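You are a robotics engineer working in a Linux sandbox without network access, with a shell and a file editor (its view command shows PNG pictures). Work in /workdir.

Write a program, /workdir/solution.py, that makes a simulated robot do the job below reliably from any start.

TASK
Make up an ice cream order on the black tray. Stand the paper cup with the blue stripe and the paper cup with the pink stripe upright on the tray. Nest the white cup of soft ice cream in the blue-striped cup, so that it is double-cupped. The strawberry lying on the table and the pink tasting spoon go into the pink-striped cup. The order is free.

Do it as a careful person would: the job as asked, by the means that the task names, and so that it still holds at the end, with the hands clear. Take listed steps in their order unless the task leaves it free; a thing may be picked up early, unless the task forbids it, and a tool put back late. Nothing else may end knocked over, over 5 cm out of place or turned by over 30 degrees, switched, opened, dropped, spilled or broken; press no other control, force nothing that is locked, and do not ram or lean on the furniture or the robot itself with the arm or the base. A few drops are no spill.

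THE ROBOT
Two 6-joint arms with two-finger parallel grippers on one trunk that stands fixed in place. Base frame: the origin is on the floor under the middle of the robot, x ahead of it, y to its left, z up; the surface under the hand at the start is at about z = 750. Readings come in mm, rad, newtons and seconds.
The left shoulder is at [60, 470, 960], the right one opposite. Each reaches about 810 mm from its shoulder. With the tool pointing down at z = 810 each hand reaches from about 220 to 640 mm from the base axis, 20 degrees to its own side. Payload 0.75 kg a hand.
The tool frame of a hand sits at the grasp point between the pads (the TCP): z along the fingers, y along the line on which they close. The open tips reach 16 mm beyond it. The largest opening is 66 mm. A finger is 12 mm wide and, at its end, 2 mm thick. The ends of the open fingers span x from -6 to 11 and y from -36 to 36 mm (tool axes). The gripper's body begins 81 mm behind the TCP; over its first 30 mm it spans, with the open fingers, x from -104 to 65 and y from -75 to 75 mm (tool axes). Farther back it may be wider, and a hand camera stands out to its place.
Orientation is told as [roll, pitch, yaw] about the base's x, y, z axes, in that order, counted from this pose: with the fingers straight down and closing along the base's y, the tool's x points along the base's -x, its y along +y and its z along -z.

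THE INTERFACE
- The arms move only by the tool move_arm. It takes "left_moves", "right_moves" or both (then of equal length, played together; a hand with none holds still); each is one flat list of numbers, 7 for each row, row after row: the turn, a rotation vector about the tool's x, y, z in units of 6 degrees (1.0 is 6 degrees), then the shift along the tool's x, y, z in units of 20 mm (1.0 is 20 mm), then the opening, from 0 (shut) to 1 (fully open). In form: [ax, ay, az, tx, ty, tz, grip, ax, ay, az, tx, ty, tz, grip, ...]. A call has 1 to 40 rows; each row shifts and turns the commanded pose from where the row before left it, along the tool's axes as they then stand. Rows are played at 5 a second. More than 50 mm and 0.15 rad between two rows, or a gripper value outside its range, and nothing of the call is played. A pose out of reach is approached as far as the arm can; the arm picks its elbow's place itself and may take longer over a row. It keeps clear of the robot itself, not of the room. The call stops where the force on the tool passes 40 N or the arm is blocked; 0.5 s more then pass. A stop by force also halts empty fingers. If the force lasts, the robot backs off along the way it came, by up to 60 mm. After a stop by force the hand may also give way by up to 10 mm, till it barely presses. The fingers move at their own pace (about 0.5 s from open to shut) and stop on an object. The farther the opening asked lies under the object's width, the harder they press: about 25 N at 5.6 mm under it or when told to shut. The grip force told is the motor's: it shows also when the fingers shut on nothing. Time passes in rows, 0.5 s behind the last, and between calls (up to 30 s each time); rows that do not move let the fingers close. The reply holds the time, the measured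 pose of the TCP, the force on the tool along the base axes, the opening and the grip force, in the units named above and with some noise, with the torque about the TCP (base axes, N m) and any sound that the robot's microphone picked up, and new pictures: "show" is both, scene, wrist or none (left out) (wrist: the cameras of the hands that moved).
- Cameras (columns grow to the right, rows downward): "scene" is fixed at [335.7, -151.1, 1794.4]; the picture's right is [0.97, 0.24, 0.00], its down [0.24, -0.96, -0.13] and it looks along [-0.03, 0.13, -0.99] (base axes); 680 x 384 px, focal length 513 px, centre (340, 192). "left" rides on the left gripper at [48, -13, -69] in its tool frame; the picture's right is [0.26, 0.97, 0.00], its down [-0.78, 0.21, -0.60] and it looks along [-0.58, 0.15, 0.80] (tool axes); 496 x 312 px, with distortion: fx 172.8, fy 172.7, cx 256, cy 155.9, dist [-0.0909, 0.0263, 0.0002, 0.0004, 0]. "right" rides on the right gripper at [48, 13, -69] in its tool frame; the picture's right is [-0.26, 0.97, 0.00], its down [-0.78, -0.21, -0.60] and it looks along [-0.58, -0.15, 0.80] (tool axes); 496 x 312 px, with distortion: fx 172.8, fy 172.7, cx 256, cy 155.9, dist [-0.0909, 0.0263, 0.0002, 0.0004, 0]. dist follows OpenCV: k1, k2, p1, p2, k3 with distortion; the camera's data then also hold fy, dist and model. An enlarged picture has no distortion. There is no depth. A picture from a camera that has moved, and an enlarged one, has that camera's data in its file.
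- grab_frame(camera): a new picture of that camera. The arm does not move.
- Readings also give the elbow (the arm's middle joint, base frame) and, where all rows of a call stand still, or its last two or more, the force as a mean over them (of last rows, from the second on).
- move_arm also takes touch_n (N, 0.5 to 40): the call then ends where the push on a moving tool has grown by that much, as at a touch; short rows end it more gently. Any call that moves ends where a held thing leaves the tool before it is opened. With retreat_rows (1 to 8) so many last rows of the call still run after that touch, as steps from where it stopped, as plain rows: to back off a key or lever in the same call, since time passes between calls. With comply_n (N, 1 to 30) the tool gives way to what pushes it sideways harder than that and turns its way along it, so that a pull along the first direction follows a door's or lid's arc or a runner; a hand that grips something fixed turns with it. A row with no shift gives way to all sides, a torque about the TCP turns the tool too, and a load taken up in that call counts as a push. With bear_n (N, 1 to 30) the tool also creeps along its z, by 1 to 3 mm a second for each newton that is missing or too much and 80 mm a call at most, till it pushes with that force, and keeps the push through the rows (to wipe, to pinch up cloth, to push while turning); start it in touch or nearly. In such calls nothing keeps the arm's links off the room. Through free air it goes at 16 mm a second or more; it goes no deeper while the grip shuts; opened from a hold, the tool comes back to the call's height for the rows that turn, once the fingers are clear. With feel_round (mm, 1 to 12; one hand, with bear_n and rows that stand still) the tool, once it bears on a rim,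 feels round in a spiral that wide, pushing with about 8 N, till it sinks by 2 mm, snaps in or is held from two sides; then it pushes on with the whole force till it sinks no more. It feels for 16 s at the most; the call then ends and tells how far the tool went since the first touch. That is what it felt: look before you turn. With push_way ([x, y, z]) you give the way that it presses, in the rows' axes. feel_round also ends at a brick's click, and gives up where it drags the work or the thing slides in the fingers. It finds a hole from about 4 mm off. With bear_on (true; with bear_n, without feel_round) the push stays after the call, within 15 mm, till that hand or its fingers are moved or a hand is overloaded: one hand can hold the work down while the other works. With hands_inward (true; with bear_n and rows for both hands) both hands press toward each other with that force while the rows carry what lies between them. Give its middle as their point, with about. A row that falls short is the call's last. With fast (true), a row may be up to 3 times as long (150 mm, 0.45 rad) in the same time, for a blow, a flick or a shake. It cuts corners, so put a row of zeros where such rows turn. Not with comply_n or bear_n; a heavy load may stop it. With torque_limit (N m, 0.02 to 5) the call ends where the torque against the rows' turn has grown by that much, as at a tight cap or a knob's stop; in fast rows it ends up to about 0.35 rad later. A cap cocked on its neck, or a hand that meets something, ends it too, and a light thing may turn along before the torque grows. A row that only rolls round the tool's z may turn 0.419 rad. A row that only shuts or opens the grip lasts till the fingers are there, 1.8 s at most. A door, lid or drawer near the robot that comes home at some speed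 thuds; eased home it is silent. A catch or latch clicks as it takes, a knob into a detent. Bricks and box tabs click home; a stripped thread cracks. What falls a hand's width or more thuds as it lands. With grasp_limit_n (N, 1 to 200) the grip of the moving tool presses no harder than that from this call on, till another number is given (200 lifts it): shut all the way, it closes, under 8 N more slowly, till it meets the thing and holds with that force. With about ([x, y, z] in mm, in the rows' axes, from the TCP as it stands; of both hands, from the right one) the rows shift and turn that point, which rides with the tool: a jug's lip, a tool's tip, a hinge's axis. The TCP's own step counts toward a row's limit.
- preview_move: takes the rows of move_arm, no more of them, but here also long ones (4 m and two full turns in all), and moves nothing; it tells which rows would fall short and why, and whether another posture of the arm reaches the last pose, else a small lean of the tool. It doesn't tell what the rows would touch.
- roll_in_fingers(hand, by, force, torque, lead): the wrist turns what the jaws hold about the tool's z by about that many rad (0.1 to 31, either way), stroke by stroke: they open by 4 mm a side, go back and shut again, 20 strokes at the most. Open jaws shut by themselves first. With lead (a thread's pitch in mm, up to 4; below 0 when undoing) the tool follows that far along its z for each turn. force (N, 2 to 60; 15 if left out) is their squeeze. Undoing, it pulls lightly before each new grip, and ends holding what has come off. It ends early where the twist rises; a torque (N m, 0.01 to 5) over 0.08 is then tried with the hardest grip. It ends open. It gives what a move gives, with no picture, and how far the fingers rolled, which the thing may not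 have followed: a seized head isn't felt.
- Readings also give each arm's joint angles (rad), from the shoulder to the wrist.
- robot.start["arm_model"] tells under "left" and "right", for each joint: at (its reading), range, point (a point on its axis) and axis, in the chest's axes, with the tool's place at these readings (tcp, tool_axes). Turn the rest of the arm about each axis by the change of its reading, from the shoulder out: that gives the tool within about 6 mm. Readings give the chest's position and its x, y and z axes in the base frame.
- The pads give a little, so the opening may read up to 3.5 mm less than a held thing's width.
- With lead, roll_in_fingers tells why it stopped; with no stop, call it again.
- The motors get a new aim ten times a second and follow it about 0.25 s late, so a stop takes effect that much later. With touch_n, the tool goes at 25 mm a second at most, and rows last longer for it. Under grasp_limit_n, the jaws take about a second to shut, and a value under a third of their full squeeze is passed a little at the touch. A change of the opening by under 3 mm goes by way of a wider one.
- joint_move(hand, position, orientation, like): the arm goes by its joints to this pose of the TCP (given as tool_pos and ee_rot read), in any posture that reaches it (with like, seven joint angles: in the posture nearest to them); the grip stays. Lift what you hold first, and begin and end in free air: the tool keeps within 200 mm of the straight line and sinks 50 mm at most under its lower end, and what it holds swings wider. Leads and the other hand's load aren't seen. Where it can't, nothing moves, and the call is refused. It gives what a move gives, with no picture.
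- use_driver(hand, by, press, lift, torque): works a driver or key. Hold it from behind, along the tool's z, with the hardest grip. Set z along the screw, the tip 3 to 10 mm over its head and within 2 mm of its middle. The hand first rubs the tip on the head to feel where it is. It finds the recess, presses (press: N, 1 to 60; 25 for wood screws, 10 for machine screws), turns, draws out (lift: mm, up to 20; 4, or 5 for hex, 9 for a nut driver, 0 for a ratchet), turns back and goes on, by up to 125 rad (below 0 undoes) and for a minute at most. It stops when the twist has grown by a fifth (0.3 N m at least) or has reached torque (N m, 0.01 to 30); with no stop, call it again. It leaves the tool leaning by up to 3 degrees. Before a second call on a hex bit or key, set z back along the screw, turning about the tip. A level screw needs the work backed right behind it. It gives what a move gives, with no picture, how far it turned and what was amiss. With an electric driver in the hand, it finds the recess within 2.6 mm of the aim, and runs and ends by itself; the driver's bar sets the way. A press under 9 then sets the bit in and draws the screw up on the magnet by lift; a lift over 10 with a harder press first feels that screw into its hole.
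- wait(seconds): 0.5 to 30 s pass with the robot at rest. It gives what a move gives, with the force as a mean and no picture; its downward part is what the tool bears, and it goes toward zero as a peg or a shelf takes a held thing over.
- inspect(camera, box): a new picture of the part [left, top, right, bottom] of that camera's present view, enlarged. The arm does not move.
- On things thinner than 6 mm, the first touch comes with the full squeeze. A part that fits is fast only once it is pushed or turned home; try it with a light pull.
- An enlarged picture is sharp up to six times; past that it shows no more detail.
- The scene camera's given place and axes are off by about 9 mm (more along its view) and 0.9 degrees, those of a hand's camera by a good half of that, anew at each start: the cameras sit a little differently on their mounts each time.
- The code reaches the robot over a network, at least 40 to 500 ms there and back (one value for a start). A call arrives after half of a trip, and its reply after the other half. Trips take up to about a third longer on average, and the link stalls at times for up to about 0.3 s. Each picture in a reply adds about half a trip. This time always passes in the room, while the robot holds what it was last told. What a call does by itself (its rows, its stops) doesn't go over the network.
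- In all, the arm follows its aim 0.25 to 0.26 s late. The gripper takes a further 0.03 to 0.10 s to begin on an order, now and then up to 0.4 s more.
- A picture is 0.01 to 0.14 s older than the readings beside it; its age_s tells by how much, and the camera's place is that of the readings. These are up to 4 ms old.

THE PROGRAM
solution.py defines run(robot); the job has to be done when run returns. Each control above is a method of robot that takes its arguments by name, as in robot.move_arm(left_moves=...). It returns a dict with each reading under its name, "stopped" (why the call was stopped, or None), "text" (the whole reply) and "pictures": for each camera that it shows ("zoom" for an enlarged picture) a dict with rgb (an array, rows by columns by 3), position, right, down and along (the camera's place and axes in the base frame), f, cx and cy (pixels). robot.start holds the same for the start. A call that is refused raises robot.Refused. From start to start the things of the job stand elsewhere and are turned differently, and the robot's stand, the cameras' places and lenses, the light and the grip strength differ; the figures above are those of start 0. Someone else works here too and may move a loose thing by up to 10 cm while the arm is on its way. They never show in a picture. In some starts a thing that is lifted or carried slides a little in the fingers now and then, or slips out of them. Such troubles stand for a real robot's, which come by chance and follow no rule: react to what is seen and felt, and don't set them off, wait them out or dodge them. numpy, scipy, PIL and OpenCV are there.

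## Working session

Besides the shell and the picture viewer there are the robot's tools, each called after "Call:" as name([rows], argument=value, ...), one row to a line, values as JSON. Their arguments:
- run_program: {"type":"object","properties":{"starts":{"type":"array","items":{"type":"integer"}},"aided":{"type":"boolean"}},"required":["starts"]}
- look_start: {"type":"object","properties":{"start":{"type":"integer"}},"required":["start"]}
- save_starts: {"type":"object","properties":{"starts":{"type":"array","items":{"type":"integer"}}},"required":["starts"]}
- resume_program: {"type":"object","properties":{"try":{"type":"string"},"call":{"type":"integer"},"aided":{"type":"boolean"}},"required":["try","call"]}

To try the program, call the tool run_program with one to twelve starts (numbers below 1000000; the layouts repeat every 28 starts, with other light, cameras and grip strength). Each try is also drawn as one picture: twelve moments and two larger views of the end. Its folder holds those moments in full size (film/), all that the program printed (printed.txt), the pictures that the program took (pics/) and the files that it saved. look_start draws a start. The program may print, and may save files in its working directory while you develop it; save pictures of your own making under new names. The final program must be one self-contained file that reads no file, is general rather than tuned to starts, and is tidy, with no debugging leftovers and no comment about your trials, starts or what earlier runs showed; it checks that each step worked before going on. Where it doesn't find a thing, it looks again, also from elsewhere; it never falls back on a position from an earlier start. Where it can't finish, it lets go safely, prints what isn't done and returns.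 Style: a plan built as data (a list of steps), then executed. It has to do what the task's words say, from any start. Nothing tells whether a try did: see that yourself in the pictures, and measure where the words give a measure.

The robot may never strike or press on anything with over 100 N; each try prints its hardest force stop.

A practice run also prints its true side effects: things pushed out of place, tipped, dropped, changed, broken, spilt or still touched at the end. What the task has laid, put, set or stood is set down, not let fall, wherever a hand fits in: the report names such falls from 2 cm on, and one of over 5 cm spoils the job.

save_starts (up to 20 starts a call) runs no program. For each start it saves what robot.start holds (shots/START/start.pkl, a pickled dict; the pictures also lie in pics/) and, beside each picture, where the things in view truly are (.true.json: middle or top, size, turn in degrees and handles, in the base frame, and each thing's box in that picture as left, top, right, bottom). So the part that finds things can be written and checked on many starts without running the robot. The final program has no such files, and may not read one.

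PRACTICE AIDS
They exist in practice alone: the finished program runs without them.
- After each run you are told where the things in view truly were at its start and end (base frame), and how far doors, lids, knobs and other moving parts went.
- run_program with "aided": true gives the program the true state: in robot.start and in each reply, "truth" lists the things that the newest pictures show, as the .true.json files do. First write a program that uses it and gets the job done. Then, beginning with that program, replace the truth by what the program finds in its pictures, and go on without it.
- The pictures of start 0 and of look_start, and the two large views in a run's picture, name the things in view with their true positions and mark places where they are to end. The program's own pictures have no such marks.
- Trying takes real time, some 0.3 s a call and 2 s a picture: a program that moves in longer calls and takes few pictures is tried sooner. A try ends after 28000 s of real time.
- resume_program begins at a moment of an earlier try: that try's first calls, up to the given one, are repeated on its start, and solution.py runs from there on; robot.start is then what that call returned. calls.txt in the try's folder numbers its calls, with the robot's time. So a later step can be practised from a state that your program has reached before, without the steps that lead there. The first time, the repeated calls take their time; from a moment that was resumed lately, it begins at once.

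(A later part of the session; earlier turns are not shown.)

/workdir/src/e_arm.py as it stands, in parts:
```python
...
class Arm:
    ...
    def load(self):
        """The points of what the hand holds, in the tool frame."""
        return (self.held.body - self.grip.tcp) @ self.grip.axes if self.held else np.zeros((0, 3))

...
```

```bash
cd /workdir; cat src/g_things.py src/h_plan.py
```

```text
# A way to hold a thing, in the thing's own frame: the tool's axes, its TCP, and the way back out of the grip.
Grip = namedtuple("Grip", "axes tcp back cost")
# A tool pose, with the offsets from it at which the straight ways in and out begin and end.
Pose = namedtuple("Pose", "tcp axes way_in way_out cost")
# An obstacle: a rounded box that stands on the table.
Block = namedtuple("Block", "x y yaw half_x half_y radius top")

HEADINGS = np.radians(np.arange(0, 360, 10))
CLUTTER = TABLE + 12
LIFT = 32.0
NESTING = 26.0


def stacked(items):
    """One tuple of arrays from a list of like tuples."""
    return type(items[0])(*(np.array(column, float) for column in zip(*items)))


def chosen(batch, index):
    return type(batch)(*(column[index] for column in batch))


def grip_at(tips, axes, back, cost):
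    return Grip(axes, tips - axes @ TIPS, np.array(back, float), cost)


def poses_for(grip, places, attitudes, way_in=None, way_out=None, cost=0.0):
    """The tool's poses where a gripped thing has these places and attitudes. A way that isn't given is the
    grip's own."""
    def turned(vector):
        return (attitudes @ vector[..., None])[..., 0]

    tcp = places + turned(grip.tcp)
    ways = (np.broadcast_to(turned(grip.back) if way is None else way, tcp.shape) for way in (way_in, way_out))
    return Pose(tcp, attitudes @ grip.axes, *ways, np.broadcast_to(cost, len(tcp)))


class Thing:
    """Something on the table. `place` is None while it isn't found; `holder` is the thing that it stands
    in or on. `slant` is the range of angles from the vertical, in degrees, from which it is seen well."""
    height, slant = 0.0, (0, 55)

    def __init__(self, name, place=None):
        self.name, self.place, self.yaw, self.holder = name, place, 0.0, None

    def blocks(self):
        return []

    def marks(self):
        """Points that have to be in a picture for the thing to be seen well."""
        return self.place + self.body @ about_z(self.yaw).T

    def yaws(self):
        return np.array([self.yaw])

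    def picks(self):
        """Every way to pick the thing up: the grips, and a pose for each."""
        yaws = self.yaws()
        grips = chosen(self.grips, np.repeat(np.arange(len(self.grips.cost)), len(yaws)))
        attitudes = about_z(np.tile(yaws, len(self.grips.cost)))
        return grips, poses_for(grips, self.place, attitudes, way_out=LIFT * UP, cost=grips.cost)

    def placings(self, grip, target, spot):
        """Every way to set the thing down as it was picked up, at a spot in the target's frame."""
        place = target.place + about_z(target.yaw) @ spot + (self.height + 1.5) * UP
        attitudes = about_z(HEADINGS)
        above = CUP_HEIGHT - NESTING + 12 if isinstance(target, Cup) else LIFT - 4
        return poses_for(grip, place, attitudes, above * UP, attitudes @ grip.back + 6 * UP)

    def let_go_at(self, pose, grip, target):
        """Notes where the thing is once it is let go at a pose."""
        attitude = pose.axes @ grip.axes.T
        self.place, self.yaw = pose.tcp - attitude @ grip.tcp, np.arctan2(attitude[1, 0], attitude[0, 0])
        self.holder = target

    def width_to_let_go(self, opening, target):
        return self.open_width


class Tray(Thing):
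    slant = (0, 72)

    def blocks(self):
        return [Block(*self.place[:2], self.yaw, *TRAY_SIZE, 0, CLUTTER)]

    def marks(self):
        return self.place + TRAY_OUTLINE[::2] @ about_z(self.yaw).T + (TRAY_RIM - TRAY_FLOOR) * UP

    def carries(self, point):
        return self.place is not None and (np.abs((point - self.place) @ about_z(self.yaw))[:2] < TRAY_SIZE - 10).all()

    def sight(self, view, world, middle, reach):
        score = 0
        if self.place is not None:
            pose, score = fit_tray(view, np.append(self.place[:2], self.yaw))
        if score < 0.5:
            pose, score = fit_tray(view, guess_tray(view))
            pose[2] = self.yaw + (pose[2] - self.yaw + np.pi / 2) % np.pi - np.pi / 2
        if score >= 0.5:
            self.place, self.yaw = np.append(pose[:2], TRAY_FLOOR), pose[2]
        return score >= 0.5


def cup_grips(table):
    """Grips from the side, below the rim, for rows of the fingers' tilt, their depth under the rim and a cost."""
    return stacked([grip_at([3, 0, 71 - depth], tool_axes(0, np.radians(tilt)), [-48, 0, 0], cost)
                    for tilt, depth, cost in table])


class Cup(Thing):
    """An empty paper cup. Its place is the middle of its foot; a spoon in it leans away from its yaw."""
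    slant, filled, least_score = (0, 60), False, 0.48
    open_width, shut_width, held_width, force = FULLY_OPEN, 52.0, (46, 64), 6
    grips = cup_grips([(25, 34, 2.5), (35, 33, 1.0), (45, 32, 0.2), (55, 30, 0.0), (63, 24, 1.0)])
    body = np.vstack([circle(FOOT_RADIUS, 0.0, AROUND), circle(RIM_RADIUS, CUP_HEIGHT, AROUND)])

    def __init__(self, name, place=None, colour=None):
        super().__init__(name, place)
        self.colour, self.has_spoon = colour, False

    def blocks(self):
        x, y, z = self.place
        handle = self.place - 36 * about_z(self.yaw)[:, 0]
        return [Block(x, y, 0, 0, 0, RIM_RADIUS, z + CUP_HEIGHT)] + [Block(*handle[:2], 0, 0, 0, 12, z + 104)] * self.has_spoon

    def marks(self):
        return self.place + self.body[len(AROUND):]

    def yaws(self):
        return HEADINGS

    def sightings(self, view, middle, reach, z):
        return [(foot, score) for foot, score in find_cups(view, middle[:2], reach, z, self.filled)
                if score > self.least_score and in_workspace(foot)]

    def sight(self, view, world, middle, reach):
        others = [cup.place for cup in world.cups() if cup is not self]
        for within in sorted({min(reach, 20), reach}):
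            for foot, _ in self.sightings(view, middle, within, world.floor_at(middle)):
                if all(np.linalg.norm((foot - other)[:2]) > 55 for other in others) \
                        and stripe_colour(view, foot) in (None, self.colour):
                    self.stand_at(foot, world)
                    return True
        return False

    def stand_at(self, foot, world):
        self.place, self.holder = np.append(foot[:2], world.floor_at(foot)), world.base_at(foot)


class IceCream(Cup):
    """The white cup of soft ice cream."""
    filled, least_score = True, 0.33
    shut_width, held_width, force = 57.0, (57.5, 65), 12
    grips = cup_grips([(35, 22, 3.0), (45, 22, 0.7), (55, 22, 0.0), (63, 22, 0.7)])

    def blocks(self):
        x, y, z = self.place
        return [Block(x, y, 0, 0, 0, RIM_RADIUS, z + 82), Block(x, y, 0, 0, 0, 22, z + 108)]

    def sight(self, view, world, middle, reach):
        blue, floor = world["blue cup"], world.floor_at(middle)
        for within in sorted({min(reach, 20), reach}):
            found = self.sightings(view, middle, within, floor)
            if view.grain(np.append(middle[:2], floor)) < 2.5:
                found += self.sightings(view, middle, within, floor + NESTING)
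            for foot, _ in sorted(found, key=lambda cup: -cup[1]):
                if foot[2] < floor + NESTING / 2:
                    self.stand_at(foot, world)
                    return True
                in_blue = blue.place is not None and np.linalg.norm((blue.place - foot)[:2]) < 15
                if in_blue or stripe_colour(view, foot - NESTING * UP) == "blue":
                    blue.stand_at(foot, world)
                    self.place, self.holder = blue.place + NESTING * UP, blue
                    return True
        return False


class Loose(Thing):
    """A thing that lies on the table and is to go into the pink cup."""
    stalk = None

    def blocks(self):
        if isinstance(self.holder, Cup):
            return []
        half = np.abs(self.body).max(0)
        return [Block(*self.place[:2], self.yaw, half[0] - half[1], 0, half[1], self.place[2] + half[2])]

    def sight(self, view, world, middle, reach):
        mask = colour_mask(view, self.colour)
        for cup in world.cups():
            mask &= ~view.covered_by(cup.place + cup.body * [1.08, 1.08, 1])
        for place, yaw, misfit in find_shapes(view, mask, self.body, self.height, world.floor_at, self.tolerance, self.stalk):
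            if misfit < 1 and (np.abs(place - middle)[:2] < reach).all():
                self.place, self.yaw, self.holder = place, yaw, world.base_at(place)
                return True
        cup = world["pink cup"]
        if cup.place is not None and area_in_cup(view, cup.place, self.colour) > self.least_area:
            self.place, self.holder = cup.place, cup
            return True
        return False

    def placings(self, grip, target, spot):
        return self.into(grip, target) if isinstance(target, Cup) else super().placings(grip, target, spot)

    def width_to_let_go(self, opening, target):
        return opening + self.slack if isinstance(target, Cup) else self.open_width


class Spoon(Loose):
    """The pink tasting spoon; its x runs toward the bowl."""
    colour, height, tolerance, least_area = "pink", 3.0, 2.5, 70
    open_width, shut_width, held_width, force, slack = 30.0, 0.0, (3.5, 13), 15, 13
    body = np.vstack([circle(1, 0, AROUND) * [16.5, 12.5, 0] + [37.5, 0, 1], [[-54, -4.5, 0], [-54, 4.5, 0]],
                      [[x, 0, 0] for x in (-30, -10, 10)]])
    grips = stacked([grip_at([-31, 0, 4.8 * np.sin(lean) - 4.5], axes, -40 * axes[:, 2], cost + 0.1 * spin)
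                     for lean, cost in zip(np.radians([0, 12, 25, 35]), (0.8, 0.2, 0.0, 0.6)) for spin in (0, np.pi)
                     for axes in [tool_axes(0, lean, spin)]])

    def into(self, grip, cup):
        """Bowl down, just over the cup's floor, with the handle about to lean on the rim."""
        headings, leans = (a.ravel() for a in np.meshgrid(HEADINGS, np.radians([23, 32])))
        attitudes = about_z(headings) @ about_y(np.pi / 2 - leans)
        end = cup.place + circle(63 * np.tan(leans) - 27.5, 9.0, headings)
        return poses_for(grip, end - 54 * attitudes[..., 0], attitudes, 78 * UP, cost=3 * (leans - leans.min()))

    def let_go_at(self, pose, grip, target):
        super().let_go_at(pose, grip, target)
        if isinstance(target, Cup):
            target.yaw, target.has_spoon = self.yaw, True


def berry_grips():
    """Grips about the strawberry's widest part from all sides above it, as long as both tips clear the table."""
    grips = []
    for tilt in np.radians([0, 12, 20, 26, 31, 36, 45, 55]):
        for heading in AROUND if tilt else [0]:
            along = tool_axes(heading, tilt)[:, 2]
            across = np.cross(along, [1, 0, 0]) / np.linalg.norm(along[1:])
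            for twist in np.radians([0, 20, -20, 40, -40, 180, 200, 160, 220, 140]):
                axes = np.column_stack([np.cross(across, along), across, along]) @ about_z(twist)
                if abs(axes[2, 1]) < 0.46:
                    cost = 1.2 * tilt ** 2 + 7 * axes[2, 1] ** 2 + 7 * axes[0, 1] ** 2
                    grips.append(grip_at([-1, 0, 0] + 4.5 * along, axes, -45 * along, cost))
    return stacked(grips)


class Strawberry(Loose):
    """Its x runs from its tip to its stalk, and its place is the middle of its widest part."""
    colour, height, tolerance, least_area = "red", 15.0, 1.8, 150
    open_width, shut_width, held_width, force, slack = 46.0, 0.0, (22, 43), 6, 5
    body = np.vstack([circle(radius, along, AROUND)[:, [2, 0, 1]] * [1, 1, 0.9] for along, radius in (
        (11, 8), (9, 12.5), (5, 16), (0, 17), (-8, 14.5), (-16, 9.5), (-22, 5), (-25, 1))]) @ about_y(-0.3).T
    stalk = circle(4.0, 12.0, AROUND[::3])[:, [2, 0, 1]] @ about_y(-0.3).T
    grips = berry_grips()

    def into(self, grip, cup):
        """As deep as the fingers fit into the cup, with a spoon's handle between them."""
        headings, tilts, spins = (a.ravel() for a in np.meshgrid(HEADINGS, np.radians([0, 12, 22]), [0, np.pi]))
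        axes = tool_axes(headings, tilts, spins)
        outline = (self.body - grip.tcp) @ grip.axes - TIPS
        off_middle = np.clip((outline[:, 0].min() + outline[:, 0].max()) / 2, -4, 4)
        depth = 14 - 1.1 * max(np.ptp(outline[:, 1]) - 34, 0)
        tcp = cup.place + 71 * UP + axes @ ([-off_middle, 0, depth] - TIPS)
        cost = 8 * tilts ** 2 + cup.has_spoon * 5 * np.sin(headings - cup.yaw) ** 4
        return Pose(tcp, axes, -50 * axes[..., 2], -50 * axes[..., 2], cost)


class World(dict):
    """What is known of the things of the job, by name, and of the other cups that stand about."""

    def __init__(self):
        things = [Thing("table", TABLE * UP), Tray("tray"), Cup("pink cup", colour="pink"), Cup("blue cup", colour="blue"),
                  IceCream("white cup"), Spoon("spoon"), Strawberry("strawberry")]
        super().__init__((thing.name, thing) for thing in things)
        self.other_cups = []

    def found(self):
        return [thing for thing in [*self.values(), *self.other_cups] if thing.place is not None]

    def missing(self):
        return [thing for thing in self.values() if thing.place is None]

    def cups(self):
        return [thing for thing in self.found() if isinstance(thing, Cup)]

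    def base_at(self, point):
        return self["tray"] if self["tray"].carries(np.append(point[:2], 0)) else self["table"]

    def floor_at(self, point):
        return self.base_at(point).place[2]

    def blocks(self, but=()):
        return [block for thing in self.found() if thing not in but for block in thing.blocks()]
JOINTS_LOW = np.array([-2.2, -1.7, 0.55, -2.95, 0.2, -2.95])
JOINTS_HIGH = np.array([2.2, 1.17, 2.8, 2.95, 2.1, 2.95])
FIXTURES = [Block(-100, 0, 0, 280, 620, 0, 835), *(Block(*shoulder[:2], 0, 0, 0, radius, top)
                                                   for shoulder in SHOULDER.values() for radius, top in ((105, 880), (70, 1040)))]
FLAT_THINGS = Block(0, 0, 0, 2000, 2000, 0, CLUTTER)


def clearance(points, blocks):
    """The least distance from each set of points (..., M, 3) to the blocks."""
    least = np.full(points.shape[:-2], np.inf)
    for block in blocks:
        flat = (points[..., :2] - block[:2]) @ about_z(block.yaw)[:2, :2]
        flat = np.maximum(np.abs(flat) - (block.half_x, block.half_y), 0)
        beside, above = np.hypot(flat[..., 0], flat[..., 1]) - block.radius, points[..., 2] - block.top
        least = np.minimum(least, np.where(np.minimum(beside, above) > 0, np.hypot(beside, above), np.maximum(beside, above)).min(-1))
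    return least


def carried(points, tcp, axes):
    """Points of the tool frame at each of the poses."""
    return tcp[..., None, :] + points @ np.swapaxes(axes, -1, -2)


def posture_cost(q):
    """Grows toward the joints' ends and toward full stretch; infinite beyond them."""
    margin = np.minimum(q - JOINTS_LOW, JOINTS_HIGH - q)
    cost = (np.maximum(1 - margin[..., 3:] / 0.3, 0) ** 2).sum(-1) + (np.maximum(stretch(q) - 515, 0) / 30) ** 2
    return np.where((margin > 0).all(-1) & (stretch(q) < 589), cost + 0.1 * np.abs(q[..., 3]), np.inf)


def pose_costs(world, arm, poses, width, near=(), load=np.zeros((0, 3)), enough=80):
    """What speaks against each pose and its ways in and out: the posture, and how close the hand comes to
    things. Fingers and load may come close to the things in `near`; None keeps them off the table as well."""
    stops = poses.tcp + np.array([0 * poses.tcp, poses.way_in, poses.way_out])
    costs = poses.cost + posture_cost(arm.joints(stops, poses.axes)).max(0)
    fingers = finger_points(width).reshape(-1, 3)
    everything = world.blocks([arm.held]) + FIXTURES + [FLAT_THINGS]
    others = everything if near is None else world.blocks([arm.held, *near]) + FIXTURES
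    result = np.full(len(costs), np.inf)
    order = np.argsort(costs)[:np.isfinite(costs).sum()]
    for part in (order[k:k + enough] for k in range(0, len(order), enough)):
        if costs[part[0]] > result.min():
            break
        at, axes = stops[:, part], poses.axes[part]
        room = np.minimum(clearance(carried(HAND_BODY, at, axes), everything), clearance(carried(fingers, at, axes), others)).min(0)
        if len(load):
            room = np.minimum(room, clearance(carried(load, at[:2], axes), others).min(0))
        result[part] = np.where(room > 5, costs[part] + (np.maximum(26 - room, 0) / 10) ** 2, np.inf)
    return result


def from_here(arm, poses, weight):
    """The poses, each dearer by how far the joints have to turn to get there."""
    turning = np.abs(arm.joints(poses.tcp, poses.axes) - arm.q).max(-1)
    return poses._replace(cost=poses.cost + weight * np.nan_to_num(turning))


# A step of the plan: that arm moves the thing to a spot in the target's frame.
Step = namedtuple("Step", "side thing target spot")


def best_placing(world, arm, step, grip, weight=0.0):
    thing, target = world[step.thing], world[step.target]
    poses = from_here(arm, thing.placings(grip, target, step.spot), weight)
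    load = (thing.body - grip.tcp) @ grip.axes
    costs = pose_costs(world.without(thing), arm, poses, thing.open_width, [target, target.holder], load)
    return costs.min(), chosen(poses, costs.argmin())


def best_pick(world, arm, step, weight=0.0):
    """The cheapest way to pick a thing up from which the step can be finished: cost, grip and pose."""
    thing = world[step.thing]
    grips, poses = thing.picks()
    poses = from_here(arm, poses, weight)
    best, count = (np.inf, None, None), len(thing.yaws())
    groups = np.split(np.arange(len(poses.cost)), len(poses.cost) // count if len(thing.grips.cost) < 20 else 1)
    for group in groups:
        costs = pose_costs(world, arm, chosen(poses, group), thing.open_width, [thing, thing.holder])
        if costs.min() < best[0]:
            k = group[costs.argmin()]
            total = costs.min() + best_placing(world, arm, step, chosen(grips, k))[0]
            best = min(best, (total, chosen(grips, k), chosen(poses, k)), key=lambda option: option[0])
    return best
```

```bash
cd /workdir; cat load.py logged.py mont.py pr.sh; ls runs; cat shots/0/pics/*scene.true.json | head -80; python3 -c "
import pickle
s=pickle.load(open('shots/0/start.pkl','rb'))
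print(s.keys()); print(s['text'][:1500])"
```

```text
import glob,pickle,json,sys,time
for f in sorted(glob.glob('/workdir/src/[a-y]_*.py')): exec(compile(open(f).read(),f,'exec'))
from mont import mont
np.set_printoptions(precision=1, suppress=True, linewidth=200)
def V(d):
    v=View.__new__(View); v.__dict__=dict(d['view']); v.tints=None; return v
def draw(v,im,lines,sc,col=(0,0,255)):
    for c,p in lines:
        for uv in v.pixels(c):
            for q in uv: cv2.circle(im,tuple(((q+.5)*sc*16-8).round().astype(int)),16,col,-1,cv2.LINE_AA,4)
import pickle, time
np.set_printoptions(precision=1, suppress=True, linewidth=200)
class Logged:
    def __init__(s,r):
        s._r=r; s.start=r.start; s.Refused=r.Refused; s.log=[('start',{},r.start)]
    def __getattr__(s,n):
        f=getattr(s._r,n)
        def g(**k):
            rep=f(**k); s.log.append((n,k,rep)); return rep
        return g
    def save(s): pickle.dump(s.log,open('log.pkl','wb'))
def truth(rep,name):
    c=[t for t in rep['truth'] if t['name']==name]
    if name=='tasting spoon': c.sort(key=lambda t:t['centre'][0])
    return c[0] if c else None
_run=run
def run(robot):
    robot=Logged(robot); t=time.time()
    try: _run(robot)
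    finally: robot.save(); print('wall',time.time()-t)
import sys, numpy as np, cv2
def mont(ims, cols, out, sc=1.0, labels=None):
    ims=[cv2.resize(i,None,fx=sc,fy=sc,interpolation=cv2.INTER_AREA if sc<1 else cv2.INTER_CUBIC) if sc!=1 else i.copy() for i in ims]
    h=max(i.shape[0] for i in ims); w=max(i.shape[1] for i in ims)
    rows=(len(ims)+cols-1)//cols
    M=np.zeros((rows*h,cols*w,3),np.uint8)
    for k,i in enumerate(ims):
        if labels: cv2.putText(i,str(labels[k]),(4,16),cv2.FONT_HERSHEY_SIMPLEX,0.5,(0,255,255),1,cv2.LINE_AA)
        M[k//cols*h:k//cols*h+i.shape[0],k%cols*w:k%cols*w+i.shape[1]]=i
    cv2.imwrite(out,M)
if __name__=='__main__':
    out=sys.argv[1]; cols=int(sys.argv[2]); sc=float(sys.argv[3]); fs=sys.argv[4:]
    mont([cv2.imread(f) for f in fs],cols,out,sc,[f.split('/')[-1][:-4] for f in fs])
d=$(ls -d runs/*/ | tail -1); echo $d; sed 's/ lead .*//' $d/printed.txt | grep -v "$1" | cut -c1-${2:-230}
003_start0
004_start0
004_start1
005_start5
006_start5
007_start5
008_start5
009_start5
010_start5
011_start1
011_start15
{"time_s": 0.0, "things": [{"name": "blue striped paper cup", "centre": [314.0, -99.0, 786.0], "size": [69.0, 67.0, 71.0], "yaw": -132.0, "tilt": 0, "foot_top_z": [750.0, 821.0], "box": [316, 218, 353, 249]}, {"name": "serving tray", "centre": [547.0, -141.0, 758.0], "size": [160.0, 250.0, 16.0], "yaw": 96.0, "tilt": 0, "foot_top_z": [750.0, 766.0], "box": [377, 233, 510, 329]}, {"name": "small white ice cream cup", "centre": [282.0, -239.0, 804.0], "size": [69.0, 69.0, 108.0], "yaw": 174.0, "tilt": 0, "foot_top_z": [750.0, 858.0], "box": [280, 279, 319, 319]}, {"name": "pink striped paper cup", "centre": [261.0, 171.0, 786.0], "size": [69.0, 67.0, 71.0], "yaw": -129.0, "tilt": 0, "foot_top_z": [750.0, 821.0], "box": [324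, 72, 361, 112]}, {"name": "strawberry", "centre": [480.0, 166.0, 765.0], "size": [39.0, 34.0, 29.0], "yaw": -82.0, "tilt": 0, "foot_top_z": [750.0, 779.0], "box": [436, 118, 453, 138]}, {"name": "tasting spoon", "centre": [321.0, 49.0, 752.0], "size": [108.0, 25.0, 5.0], "yaw": 100.0, "tilt": 0, "foot_top_z": [750.0, 755.0], "box": [351, 137, 363, 189]}, {"name": "tasting spoon", "centre": [571.0, 403.0, 752.0], "size": [108.0, 25.0, 5.0], "yaw": -89.0, "tilt": 0, "foot_top_z": [750.0, 755.0], "box": [501, 9, 516, 56]}, {"name": "marker pen", "centre": [450.0, -320.0, 759.0], "size": [135.0, 20.0, 18.0], "yaw": -85.0, "tilt": 0, "foot_top_z": [750.0, 768.0], "box": [366, 323, 385, 384]}, {"name": "tasting spoon", "centre": [607.0, 395.0, 752.0], "size": [108.0, 25.0, 5.0], "yaw": -85.0, "tilt": 0, "foot_top_z": [750.0, 755.0], "box": [518, 16, 530, 63]}]}dict_keys(['stopped', 'text', 'clock', 'left_tool_pos', 'left_ee_rot', 'left_contact_force', 'left_ft_torque', 'left_opening', 'left_gripper_force', 'left_joint angles', 'left_elbow', 'right_tool_pos', 'right_ee_rot', 'right_contact_force', 'right_ft_torque', 'right_opening', 'right_gripper_force', 'right_joint angles', 'right_elbow', 'chest position', 'chest axes', 'pictures', 'arm_model'])
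clock: 0.0
left_tool_pos: [328.4, 132.0, 1007.5]
left_ee_rot: [0.008, 0.007, -0.002]
left_contact_force: [-0.4, -0.3, 0.4]
left_ft_torque: [0.04, 0.01, -0.02]
left_opening: 66.2
left_gripper_force: 0.0
left_joint angles: [0.899, 0.262, 0.0, 1.4, 0.0, 1.492, 0.897]
left_elbow: [142.4, 364.2, 1233.7]
right_tool_pos: [274.5, -93.8, 1084.8]
right_ee_rot: [-0.01, 0.007, 0.0]
right_contact_force: [0.2, 0.4, 0.8]
right_ft_torque: [0.03, -0.01, 0.04]
right_opening: 65.9
right_gripper_force: 0.1
right_joint angles: [1.052, 0.281, 0.0, 1.114, 0.0, 1.761, 1.052]
right_elbow: [131.6, -348.6, 1233.2]
chest position: [-0.0, 0.0, 960.0]
chest axes: [[1.0, -0.0002, 0.0], [0.0002, 1.0, 0.0], [0.0, 0.0, 1.0]]
```

View /workdir/start0/pics/000_scene.png

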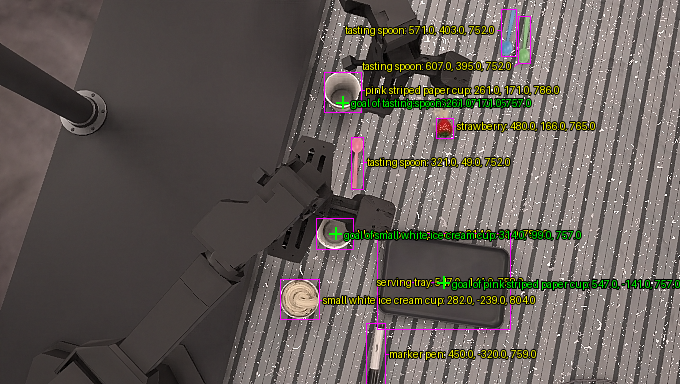

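```bash
cd /workdir; cat exlib.py ex8.py; cat data.py | head -60; head -c 2500 runs/011_start1/printed.txt
```

```text
rad=np.radians
class X:
    def __init__(s,robot):
        s.robot=robot; s.R=Arm(robot,'right'); s.L=Arm(robot,'left'); s.views=[]
        s.L.jump(np.array([300.,500,1050]),tool_axes(0,0)); print(s.L.reply['text'][:600])
        s.R.jump(np.array([300.,-500,1050]),tool_axes(0,0))
        r=robot.grab_frame(camera='scene'); s.T={t['name']:t for t in r['truth'] if 'spoon' not in t['name']}; s.T['spoon']=truth(r,'tasting spoon')
        s.sv=View(r['pictures']['scene']); s.ph=level_by_stripes(s.sv,np.array([500.,0]),np.array([350,600]),0.015,10)
    def zoom(s,P,mm):
        sv=s.sv; u,v=sv.pixels(P); d=(P-sv.place)@sv.axes[:,2]; k=mm*sv.matrix[0,0]/d
        k=min(k,1); u=np.clip(u,340*k,680-340*k); v=np.clip(v,192*k,384-192*k)
        return s.robot.inspect(camera='scene',box=[int(u-340*k),int(v-192*k),int(u+340*k),int(v+192*k)])
    def go(s,a,p,R,step=25,tol=1.0,tries=6,learn=True):
        p=np.array(p,float); n=len(s.robot.log); a.line(p,R,step,learn); e=a.pose[0]-p; a.settle(p,R,tol,tries)
        print(a.side,'to',p,'first',e,'then',a.pose[0]-p,'calls',len(s.robot.log)-n,'F',a.reply[a.side+'_contact_force'],'op',a.opening,'lead',(a.lead*1000).round().astype(int).tolist())
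    def look(s,a):
        v=a.look(s.ph); s.views.append(dict(view=dict(v.__dict__),truth=a.reply.get('truth'),name=f'{len(s.robot.log)} {a.side}',pose=a.pose,opening=a.opening)); pickle.dump(s.views,open('views.pkl','wb')); return v
    def tell(s,a,name,P=None):
        r=s.zoom(a.pose[0] if P is None else P,0.6)
        for t in r['truth']:
            if any(n in t['name'] for n in name.split(',')): print('   truth',t['name'],t['centre'],'tilt',t['tilt'],'yaw',t['yaw'],t['foot_top_z'],'tcp',a.pose[0],'op',a.opening,a.reply[a.side+'_gripper_force'])
    def foot(s,name): return np.array([*s.T[name]['centre'][:2],750.])
def fit_cup(v,f,filled=False):
    p=f
    for st,bl in ((4,3),(2,1.5),(0.8,0.9)):
        E=Edges(v,bl); p,sc=climb(lambda F:E.match(cup_outline(v,F,64,filled)),p,[st,st,0.6*(st<1)],2)
    print('  cup fit',p,p-f,round(float(sc),2)); return p
def tr(a,names,note=''):
    print('  ',note,'tcp',a.pose[0],'op',a.opening,a.reply[a.side+'_gripper_force'],'F',a.reply[a.side+'_contact_force'],[(t['name'][:5],t['centre'],t['tilt'],t['yaw']) for t in a.reply['truth'] if any(n in t['name'] for n in names.split(',')) and t['centre'][1]<380])
def resumed(robot,side,offs,shift,mount,ph=None):
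    A=Arm(robot,side); A.offsets=rad(offs); A.shift=np.array(shift,float); A.mount=np.array(mount,float),A.mount[1]; A.sightings=[]
    x=X.__new__(X); x.robot=robot; x.views=[]; x.ph=ph
    A.grip=0 if A.opening<64 else 1; A.jump(*A.pose); return x,A
def run(robot):
    A=Arm(robot,'left'); A.jump(np.array([300.,500,1050]),tool_axes(0,0))
    h=rad(-23); R=tool_axes(h,rad(30)); f=np.array([np.cos(h),np.sin(h),0])
    def at(span,z): return SHOULDER['left']+span*f+[0,0,z]+200*R[:,2]
    A.jump(at(500,60),R)
    for span,z in ((540,60),(560,60),(575,60),(585,60),(592,60),(598,60),(598,30),(598,60),(590,60),(590,20),(590,60),(560,60),(500,60)):
        try:
            A.line(at(np.sqrt(span**2-z**2),z),R,8)
        except Trouble as e: print(e, A.reply['text'][:900])
        print(span,z,A.pose[0]-at(np.sqrt(span**2-z**2),z),A.reply['left_contact_force'],np.linalg.norm(A.reply['left_contact_force']).round(),A.q[2].round(2))
from load import *
out=[]
for run in ('004_start0','004_start1','005_start5'):
    L=pickle.load(open(f'runs/{run}/log.pkl','rb')); S=L[0][2]
    T={}
    for n,k,r in L:
        for t in r.get('truth',[]): T[(t['name'],tuple(np.round(t['centre'][:2],-1)))]=t
    T=list(T.values())
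    sv=View(S['pictures']['scene']); ph=level_by_stripes(sv,np.array([500.,0]),np.array([350,600]),0.015,10)
    class Rb: start=S
    for side in ('left','right'):
        A=Arm(Rb,side); reps=[(i,r) for i,(n,k,r) in enumerate(L) if side in r.get('pictures',{}) and side+'_opening' in r]
        op=[np.array(r['pictures'][side]['rgb']).mean(2) for i,r in reps if r[side+'_opening']>65]
        m=fit_mount(View(S['pictures'][side]),np.max(op[:3],0),*A.nominal_mount,66.0); A.mount=m[:2]
        for i,r in reps:
            A.read(r); v=View(r['pictures'][side]); tcp,axes=A.pose
            v.place,v.axes=tcp+axes@A.mount[0],axes@A.mount[1]
            s=level_by_stripes(v,v.place[:2],400,0.05,7)
            if s is not None:
                v.place[0]+=(ph-s+STRIPE_PITCH/2)%STRIPE_PITCH-STRIPE_PITCH/2
                A.sightings.append((A.read_q,v.place.copy(),v.axes)); A.calibrate(); v.place=A.pose[0]+v.axes@A.mount[1].T@A.mount[0]
            print(run,i,side,s is not None,getattr(v,'quality',None),np.degrees(A.offsets),A.shift)
            out.append(dict(name=f'{run} {i} {side}',view=v.__dict__,truth=T,ok=s is not None,opening=A.opening,mount=A.mount))
pickle.dump(out,open('w/hand.pkl','wb'))
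out=[]
for i in range(28):
    S=pickle.load(open(f'shots/{i}/start.pkl','rb')); T=json.load(open(f'shots/{i}/pics/000_scene.true.json'))['things']
    sv=View(S['pictures']['scene']); ph=level_by_stripes(sv,np.array([500.,0]),np.array([350,600]),0.015,10)
    out.append(dict(name=f'scene {i}',view=sv.__dict__,truth=T,ok=ph is not None,phase=ph))
pickle.dump(out,open('w/scene.pkl','wb'))
540 60 [-1.5  0.6 -6.7] [-20.3, 9.4, 1.8] 22.0 1.14
560 60 [-2.   0.7 -4.7] [-23.6, 10.8, 0.5] 26.0 0.99
575 60 [-1.5  0.4 -3. ] [-26.5, 11.1, 0.4] 29.0 0.85
585 60 [ 0.3 -0.6 -0.6] [-29.6, 13.4, -0.4] 32.0 0.72
592 60 [-0.4 -0.3 -1.1] [-30.3, 14.2, -0.4] 33.0 0.62
598 60 [ 0.1  0.2 -1.6] [-31.1, 13.7, 0.0] 34.0 0.54
598 30 [ 1.1 -0.3 -2.4] [-31.0, 13.0, 0.8] 34.0 0.51
598 60 [ -5.7   2.3 -25.6] [-1.3, 1.0, -7.4] 8.0 0.54
590 60 [ -4.1   1.3 -16.7] [35.4, -14.9, -4.6] 39.0 0.66
590 20 [-0.7 -0.6 -1.3] [-8.7, 3.5, 4.5] 10.0 0.66
590 60 [ -2.3  -0.3 -14.5] [8.6, -3.8, -7.3] 12.0 0.63
560 60 [-1.1 -0.6 -8. ] [28.3, -11.7, -4.7] 31.0 0.97
500 60 [-2.4 -0.6 -4. ] [20.3, -9.0, -4.8] 23.0 1.4
wall 30.36656427383423
```

```bash
cd /workdir; python3 - <<'E'
import pickle,numpy as np
np.set_printoptions(precision=2,suppress=True,linewidth=200)
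s=pickle.load(open('shots/0/start.pkl','rb'))
m=s['arm_model']['left']
print([ (j['range']) for j in m['joints']] if 'joints' in m else m)
P=[];A=[];F=[]
for i in range(28):
    s=pickle.load(open(f'shots/{i}/start.pkl','rb')); p=s['pictures']['scene']; P.append(p['position']);A.append(p['along']);F.append(p['f'])
P=np.array(P);print(P.min(0),P.max(0),np.min(A,0),np.max(A,0),min(F),max(F))
L=pickle.load(open('runs/010_start5/log.pkl','rb'))
for n,k,r in L:
    if r.get('stopped'): print(n,r['stopped'])
print(L[-1][2]['text'][:800])
E
grep -h "stopped\|left the\|slip" -r runs/*/printed.txt | cut -c1-300 | head
```

```text
{'at': [0.89972, 0.26215, 0.0, 1.39906, 0.00035, 1.49261, 0.89745], 'range': [[-3.05433, 3.05433], [-1.81514, 1.22173], [0.0, 0.0], [0.03491, 3.10669], [-3.05433, 3.05433], [-1.8326, 2.19911], [-3.05433, 3.05433]], 'point': [[60.0, 470.0, -48.1], [60.0, 470.0, 0.0], [60.0, 470.0, 0.0], [144.1, 364.1, 274.3], [268.0, 208.1, 256.3], [329.9, 130.1, 247.3], [329.1, 131.1, 142.5]], 'axis': [[0.0, 0.0, -1.0], [0.7831, 0.6218, 0.0], [0.0, 0.0, 0.0], [0.7831, 0.6218, 0.0], [-0.6193, 0.78, 0.0902], [0.7831, 0.6219, -0.0003], [0.0077, -0.0093, 0.9999]], 'slides': [False, False, False, False, False, False, False], 'tcp': [328.4, 131.9, 47.5], 'tool_axes': [[-1.0, 0.0014, 0.0069], [0.0014, 1.0, 0.0093], [-0.0069, 0.0093, -0.9999]]}
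[-136.6 -249.9 1689.3] [ 734.8  286.6 2158.9] [-0.36 -0.34 -1.  ] [ 0.39  0.29 -0.91] 339.0 527.5
clock: 167.8
left_tool_pos: [466.5, 13.2, 793.7]
left_ee_rot: [0.007, -0.574, -0.693]
left_contact_force: [15.4, -17.8, -7.9]
left_mean force: [14.73, -17.28, -7.63]
left_ft_torque: [0.36, 0.29, 0.11]
left_opening: 66.2
left_gripper_force: 0.1
left_joint angles: [0.88, 0.792, 0.0, 1.368, -0.26, 0.431, 0.394]
left_elbow: [225.4, 272.2, 1128.2]
right_tool_pos: [299.6, -500.0, 1046.8]
right_ee_rot: [0.002, 0.014, 0.0]
right_contact_force: [0.8, 1.3, -0.3]
right_mean force: [0.1, 0.05, -0.28]
right_ft_torque: [0.01, -0.05, -0.01]
right_opening: 66.1
right_gripper_force: 0.0
right_joint angles: [-0.124, -0.377, 0.0, 1.997, 0.0, 1.538, -0.126]
right_elbow: [5.4, -461.9, 1262.0]
left joints allow a turn about the tool's z of: [3.491, -2.618]
chest position: [0.0, 0.0, 960.0]
chest axes: [[1.0, 0.
dict_keys(['stopped', 'text', 'clock', 'left_tool_pos', 'left_ee_rot', 'left_contact_force', 'left_ft_torque', 'left_opening', 'left_gripper_force', 'left_joint angles', 'left_elbow', 'right_tool_pos', 'right_ee_rot', 'right_contact_force', 'right_ft_torque', 'right_opening', 'right_gripper_force', 
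dict_keys(['stopped', 'text', 'clock', 'left_tool_pos', 'left_ee_rot', 'left_contact_force', 'left_ft_torque', 'left_opening', 'left_gripper_force', 'left_joint angles', 'left_elbow', 'right_tool_pos', 'right_ee_rot', 'right_contact_force', 'right_ft_torque', 'right_opening', 'right_gripper_force', 
    raise Trouble(f"the {self.side} arm stopped short: {self.reply['stopped'] or 'out of reach'}")
<run_path>.Trouble: the right arm stopped short: stopped in row 5 (right hand): the held thing left the tool; the commanded pose is now the measured one
    raise Trouble(f"the {self.side} arm stopped short: {self.reply['stopped'] or 'out of reach'}")
<run_path>.Trouble: the left arm stopped short: out of reach
the left arm stopped short: stopped in row 2 (left hand): the force on the tool passed its limit at 40 N (the readings are from after the stop); the commanded pose is now the measured one clock: 14.5
stopped in row 2 (left hand): the force on the tool passed its limit at 40 N (the readings are from
the left arm stopped short: stopped in row 3 (left hand): the force on the tool passed its limit at 40 N (the readings are from after the stop); the commanded pose is now the measured one clock: 15.8
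stopped in row 3 (left hand): the force on the tool passed its limit at 40 N (the readings are fr
```

```bash
cd /workdir; grep -l "held thing left" runs/*/printed.txt; for f in $(grep -l "held thing left" runs/*/printed.txt); do sed 's/ lead .*//' $f | cut -c1-220 | tail -40; done
```

```text
runs/007_start5/printed.txt
blue [ 302.  -111.4  749. ] 0.8171180064337464
right to [ 316.4 -371.3  932.5] first [ 2.6 -0.1  2.4] then [ 1.6 -0.8  0.9] calls 2 F [4.3, 1.0, 5.5] op 66.1
right to [ 320.6 -362.2  877.5] first [ 0.8 -0.6  0.5] then [ 0.8 -0.6  0.5] calls 1 F [3.5, -3.1, 6.9] op 66.1
right look: corr [-1.4  1.5 -2.6] 1.02 offs [ 0.3  0.1  0.1 -0.8 -0.5  2.9] [10.9  0.   1.2] (np.int64(135), 157)
white [ 363.  -296.4  750.4] 1.0617821497713016
    tcp [ 319.  -361.2  874.7] op 66.1 0.1 F [3.6, -3.2, 6.4] [('small', [351.0, -297.0, 804.0], 0, -80.0)]
right to [ 332.6 -361.6  877.9] first [-0.2  0.1 -0.7] then [-0.2  0.1 -0.7] calls 1 F [-11.2, 0.8, 3.9] op 66.1
right look: corr [-0.2  0.1 -0.3] 0.11 offs [ 0.3  0.1  0.1 -0.9 -0.4  2.9] [10.7  0.   0.6] (np.int64(132), 152)
white [ 362.8 -296.   750.3] 1.0601996169533998
    tcp [ 332.9 -361.4  877. ] op 66.1 0.0 F [-8.8, 1.0, 4.6] [('small', [351.0, -297.0, 804.0], 0, -80.0)]
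right to [ 338.7 -347.6  817.8] first [-0.  0. -0.] then [-0.  0. -0.] calls 1 F [-8.1, -0.1, 7.7] op 66.1
right to [ 349.3 -325.   817.8] first [ 0.8 -0.6 -1.4] then [ 0.2  0.1 -0. ] calls 6 F [-9.9, 2.6, 7.3] op 66.1
    tcp [ 349.5 -324.9  817.8] op 66.1 0.0 F [-9.9, 2.6, 7.3] [('small', [351.0, -297.0, 804.0], 0, -80.0)]
right to [ 351.8 -319.6  817.8] first [-1.1 -0.2 -1.7] then [-0.  -0.6 -0.4] calls 2 F [-5.3, 2.1, -5.1] op 66.1
    tcp [ 351.8 -320.1  817.4] op 66.1 0.1 F [-5.3, 2.1, -5.1] [('small', [351.0, -297.0, 804.0], 0, -80.0)]
   closed tcp [ 352.2 -320.2  817.7] op 59.5 11.1 F [-6.0, 1.1, -1.0] [('small', [352.0, -296.0, 804.0], 0, -82.0)]
wall 71.51485204696655
Traceback (most recent call last):
  File "solution.py", line 582, in run
    try: _run(robot)
         ~~~~^^^^^^^
  File "solution.py", line 556, in run
    x.go(A,tip(w,-14,15-90),R,8,2); tr(A,'white'); x.look(A)
    ~~~~^^^^^^^^^^^^^^^^^^^^^^^^^^
  File "solution.py", line 524, in go
    p=np.array(p,float); n=len(s.robot.log); a.line(p,R,step,learn); e=a.pose[0]-p; a.settle(p,R,tol,tries)
                                             ~~~~~~^^^^^^^^^^^^^^^^
  File "solution.py", line 337, in line
    self.follow(path, learn)
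    ~~~~~~~~~~~^^^^^^^^^^^^^
  File "solution.py", line 321, in follow
    self.play(commands)
    ~~~~~~~~~^^^^^^^^^^
  File "solution.py", line 309, in play
    raise Trouble(f"the {self.side} arm stopped short: {self.reply['stopped'] or 'out of reach'}")
<run_path>.Trouble: the right arm stopped short: stopped in row 5 (right hand): the held thing left the tool; the commanded pose is now the measured one
```

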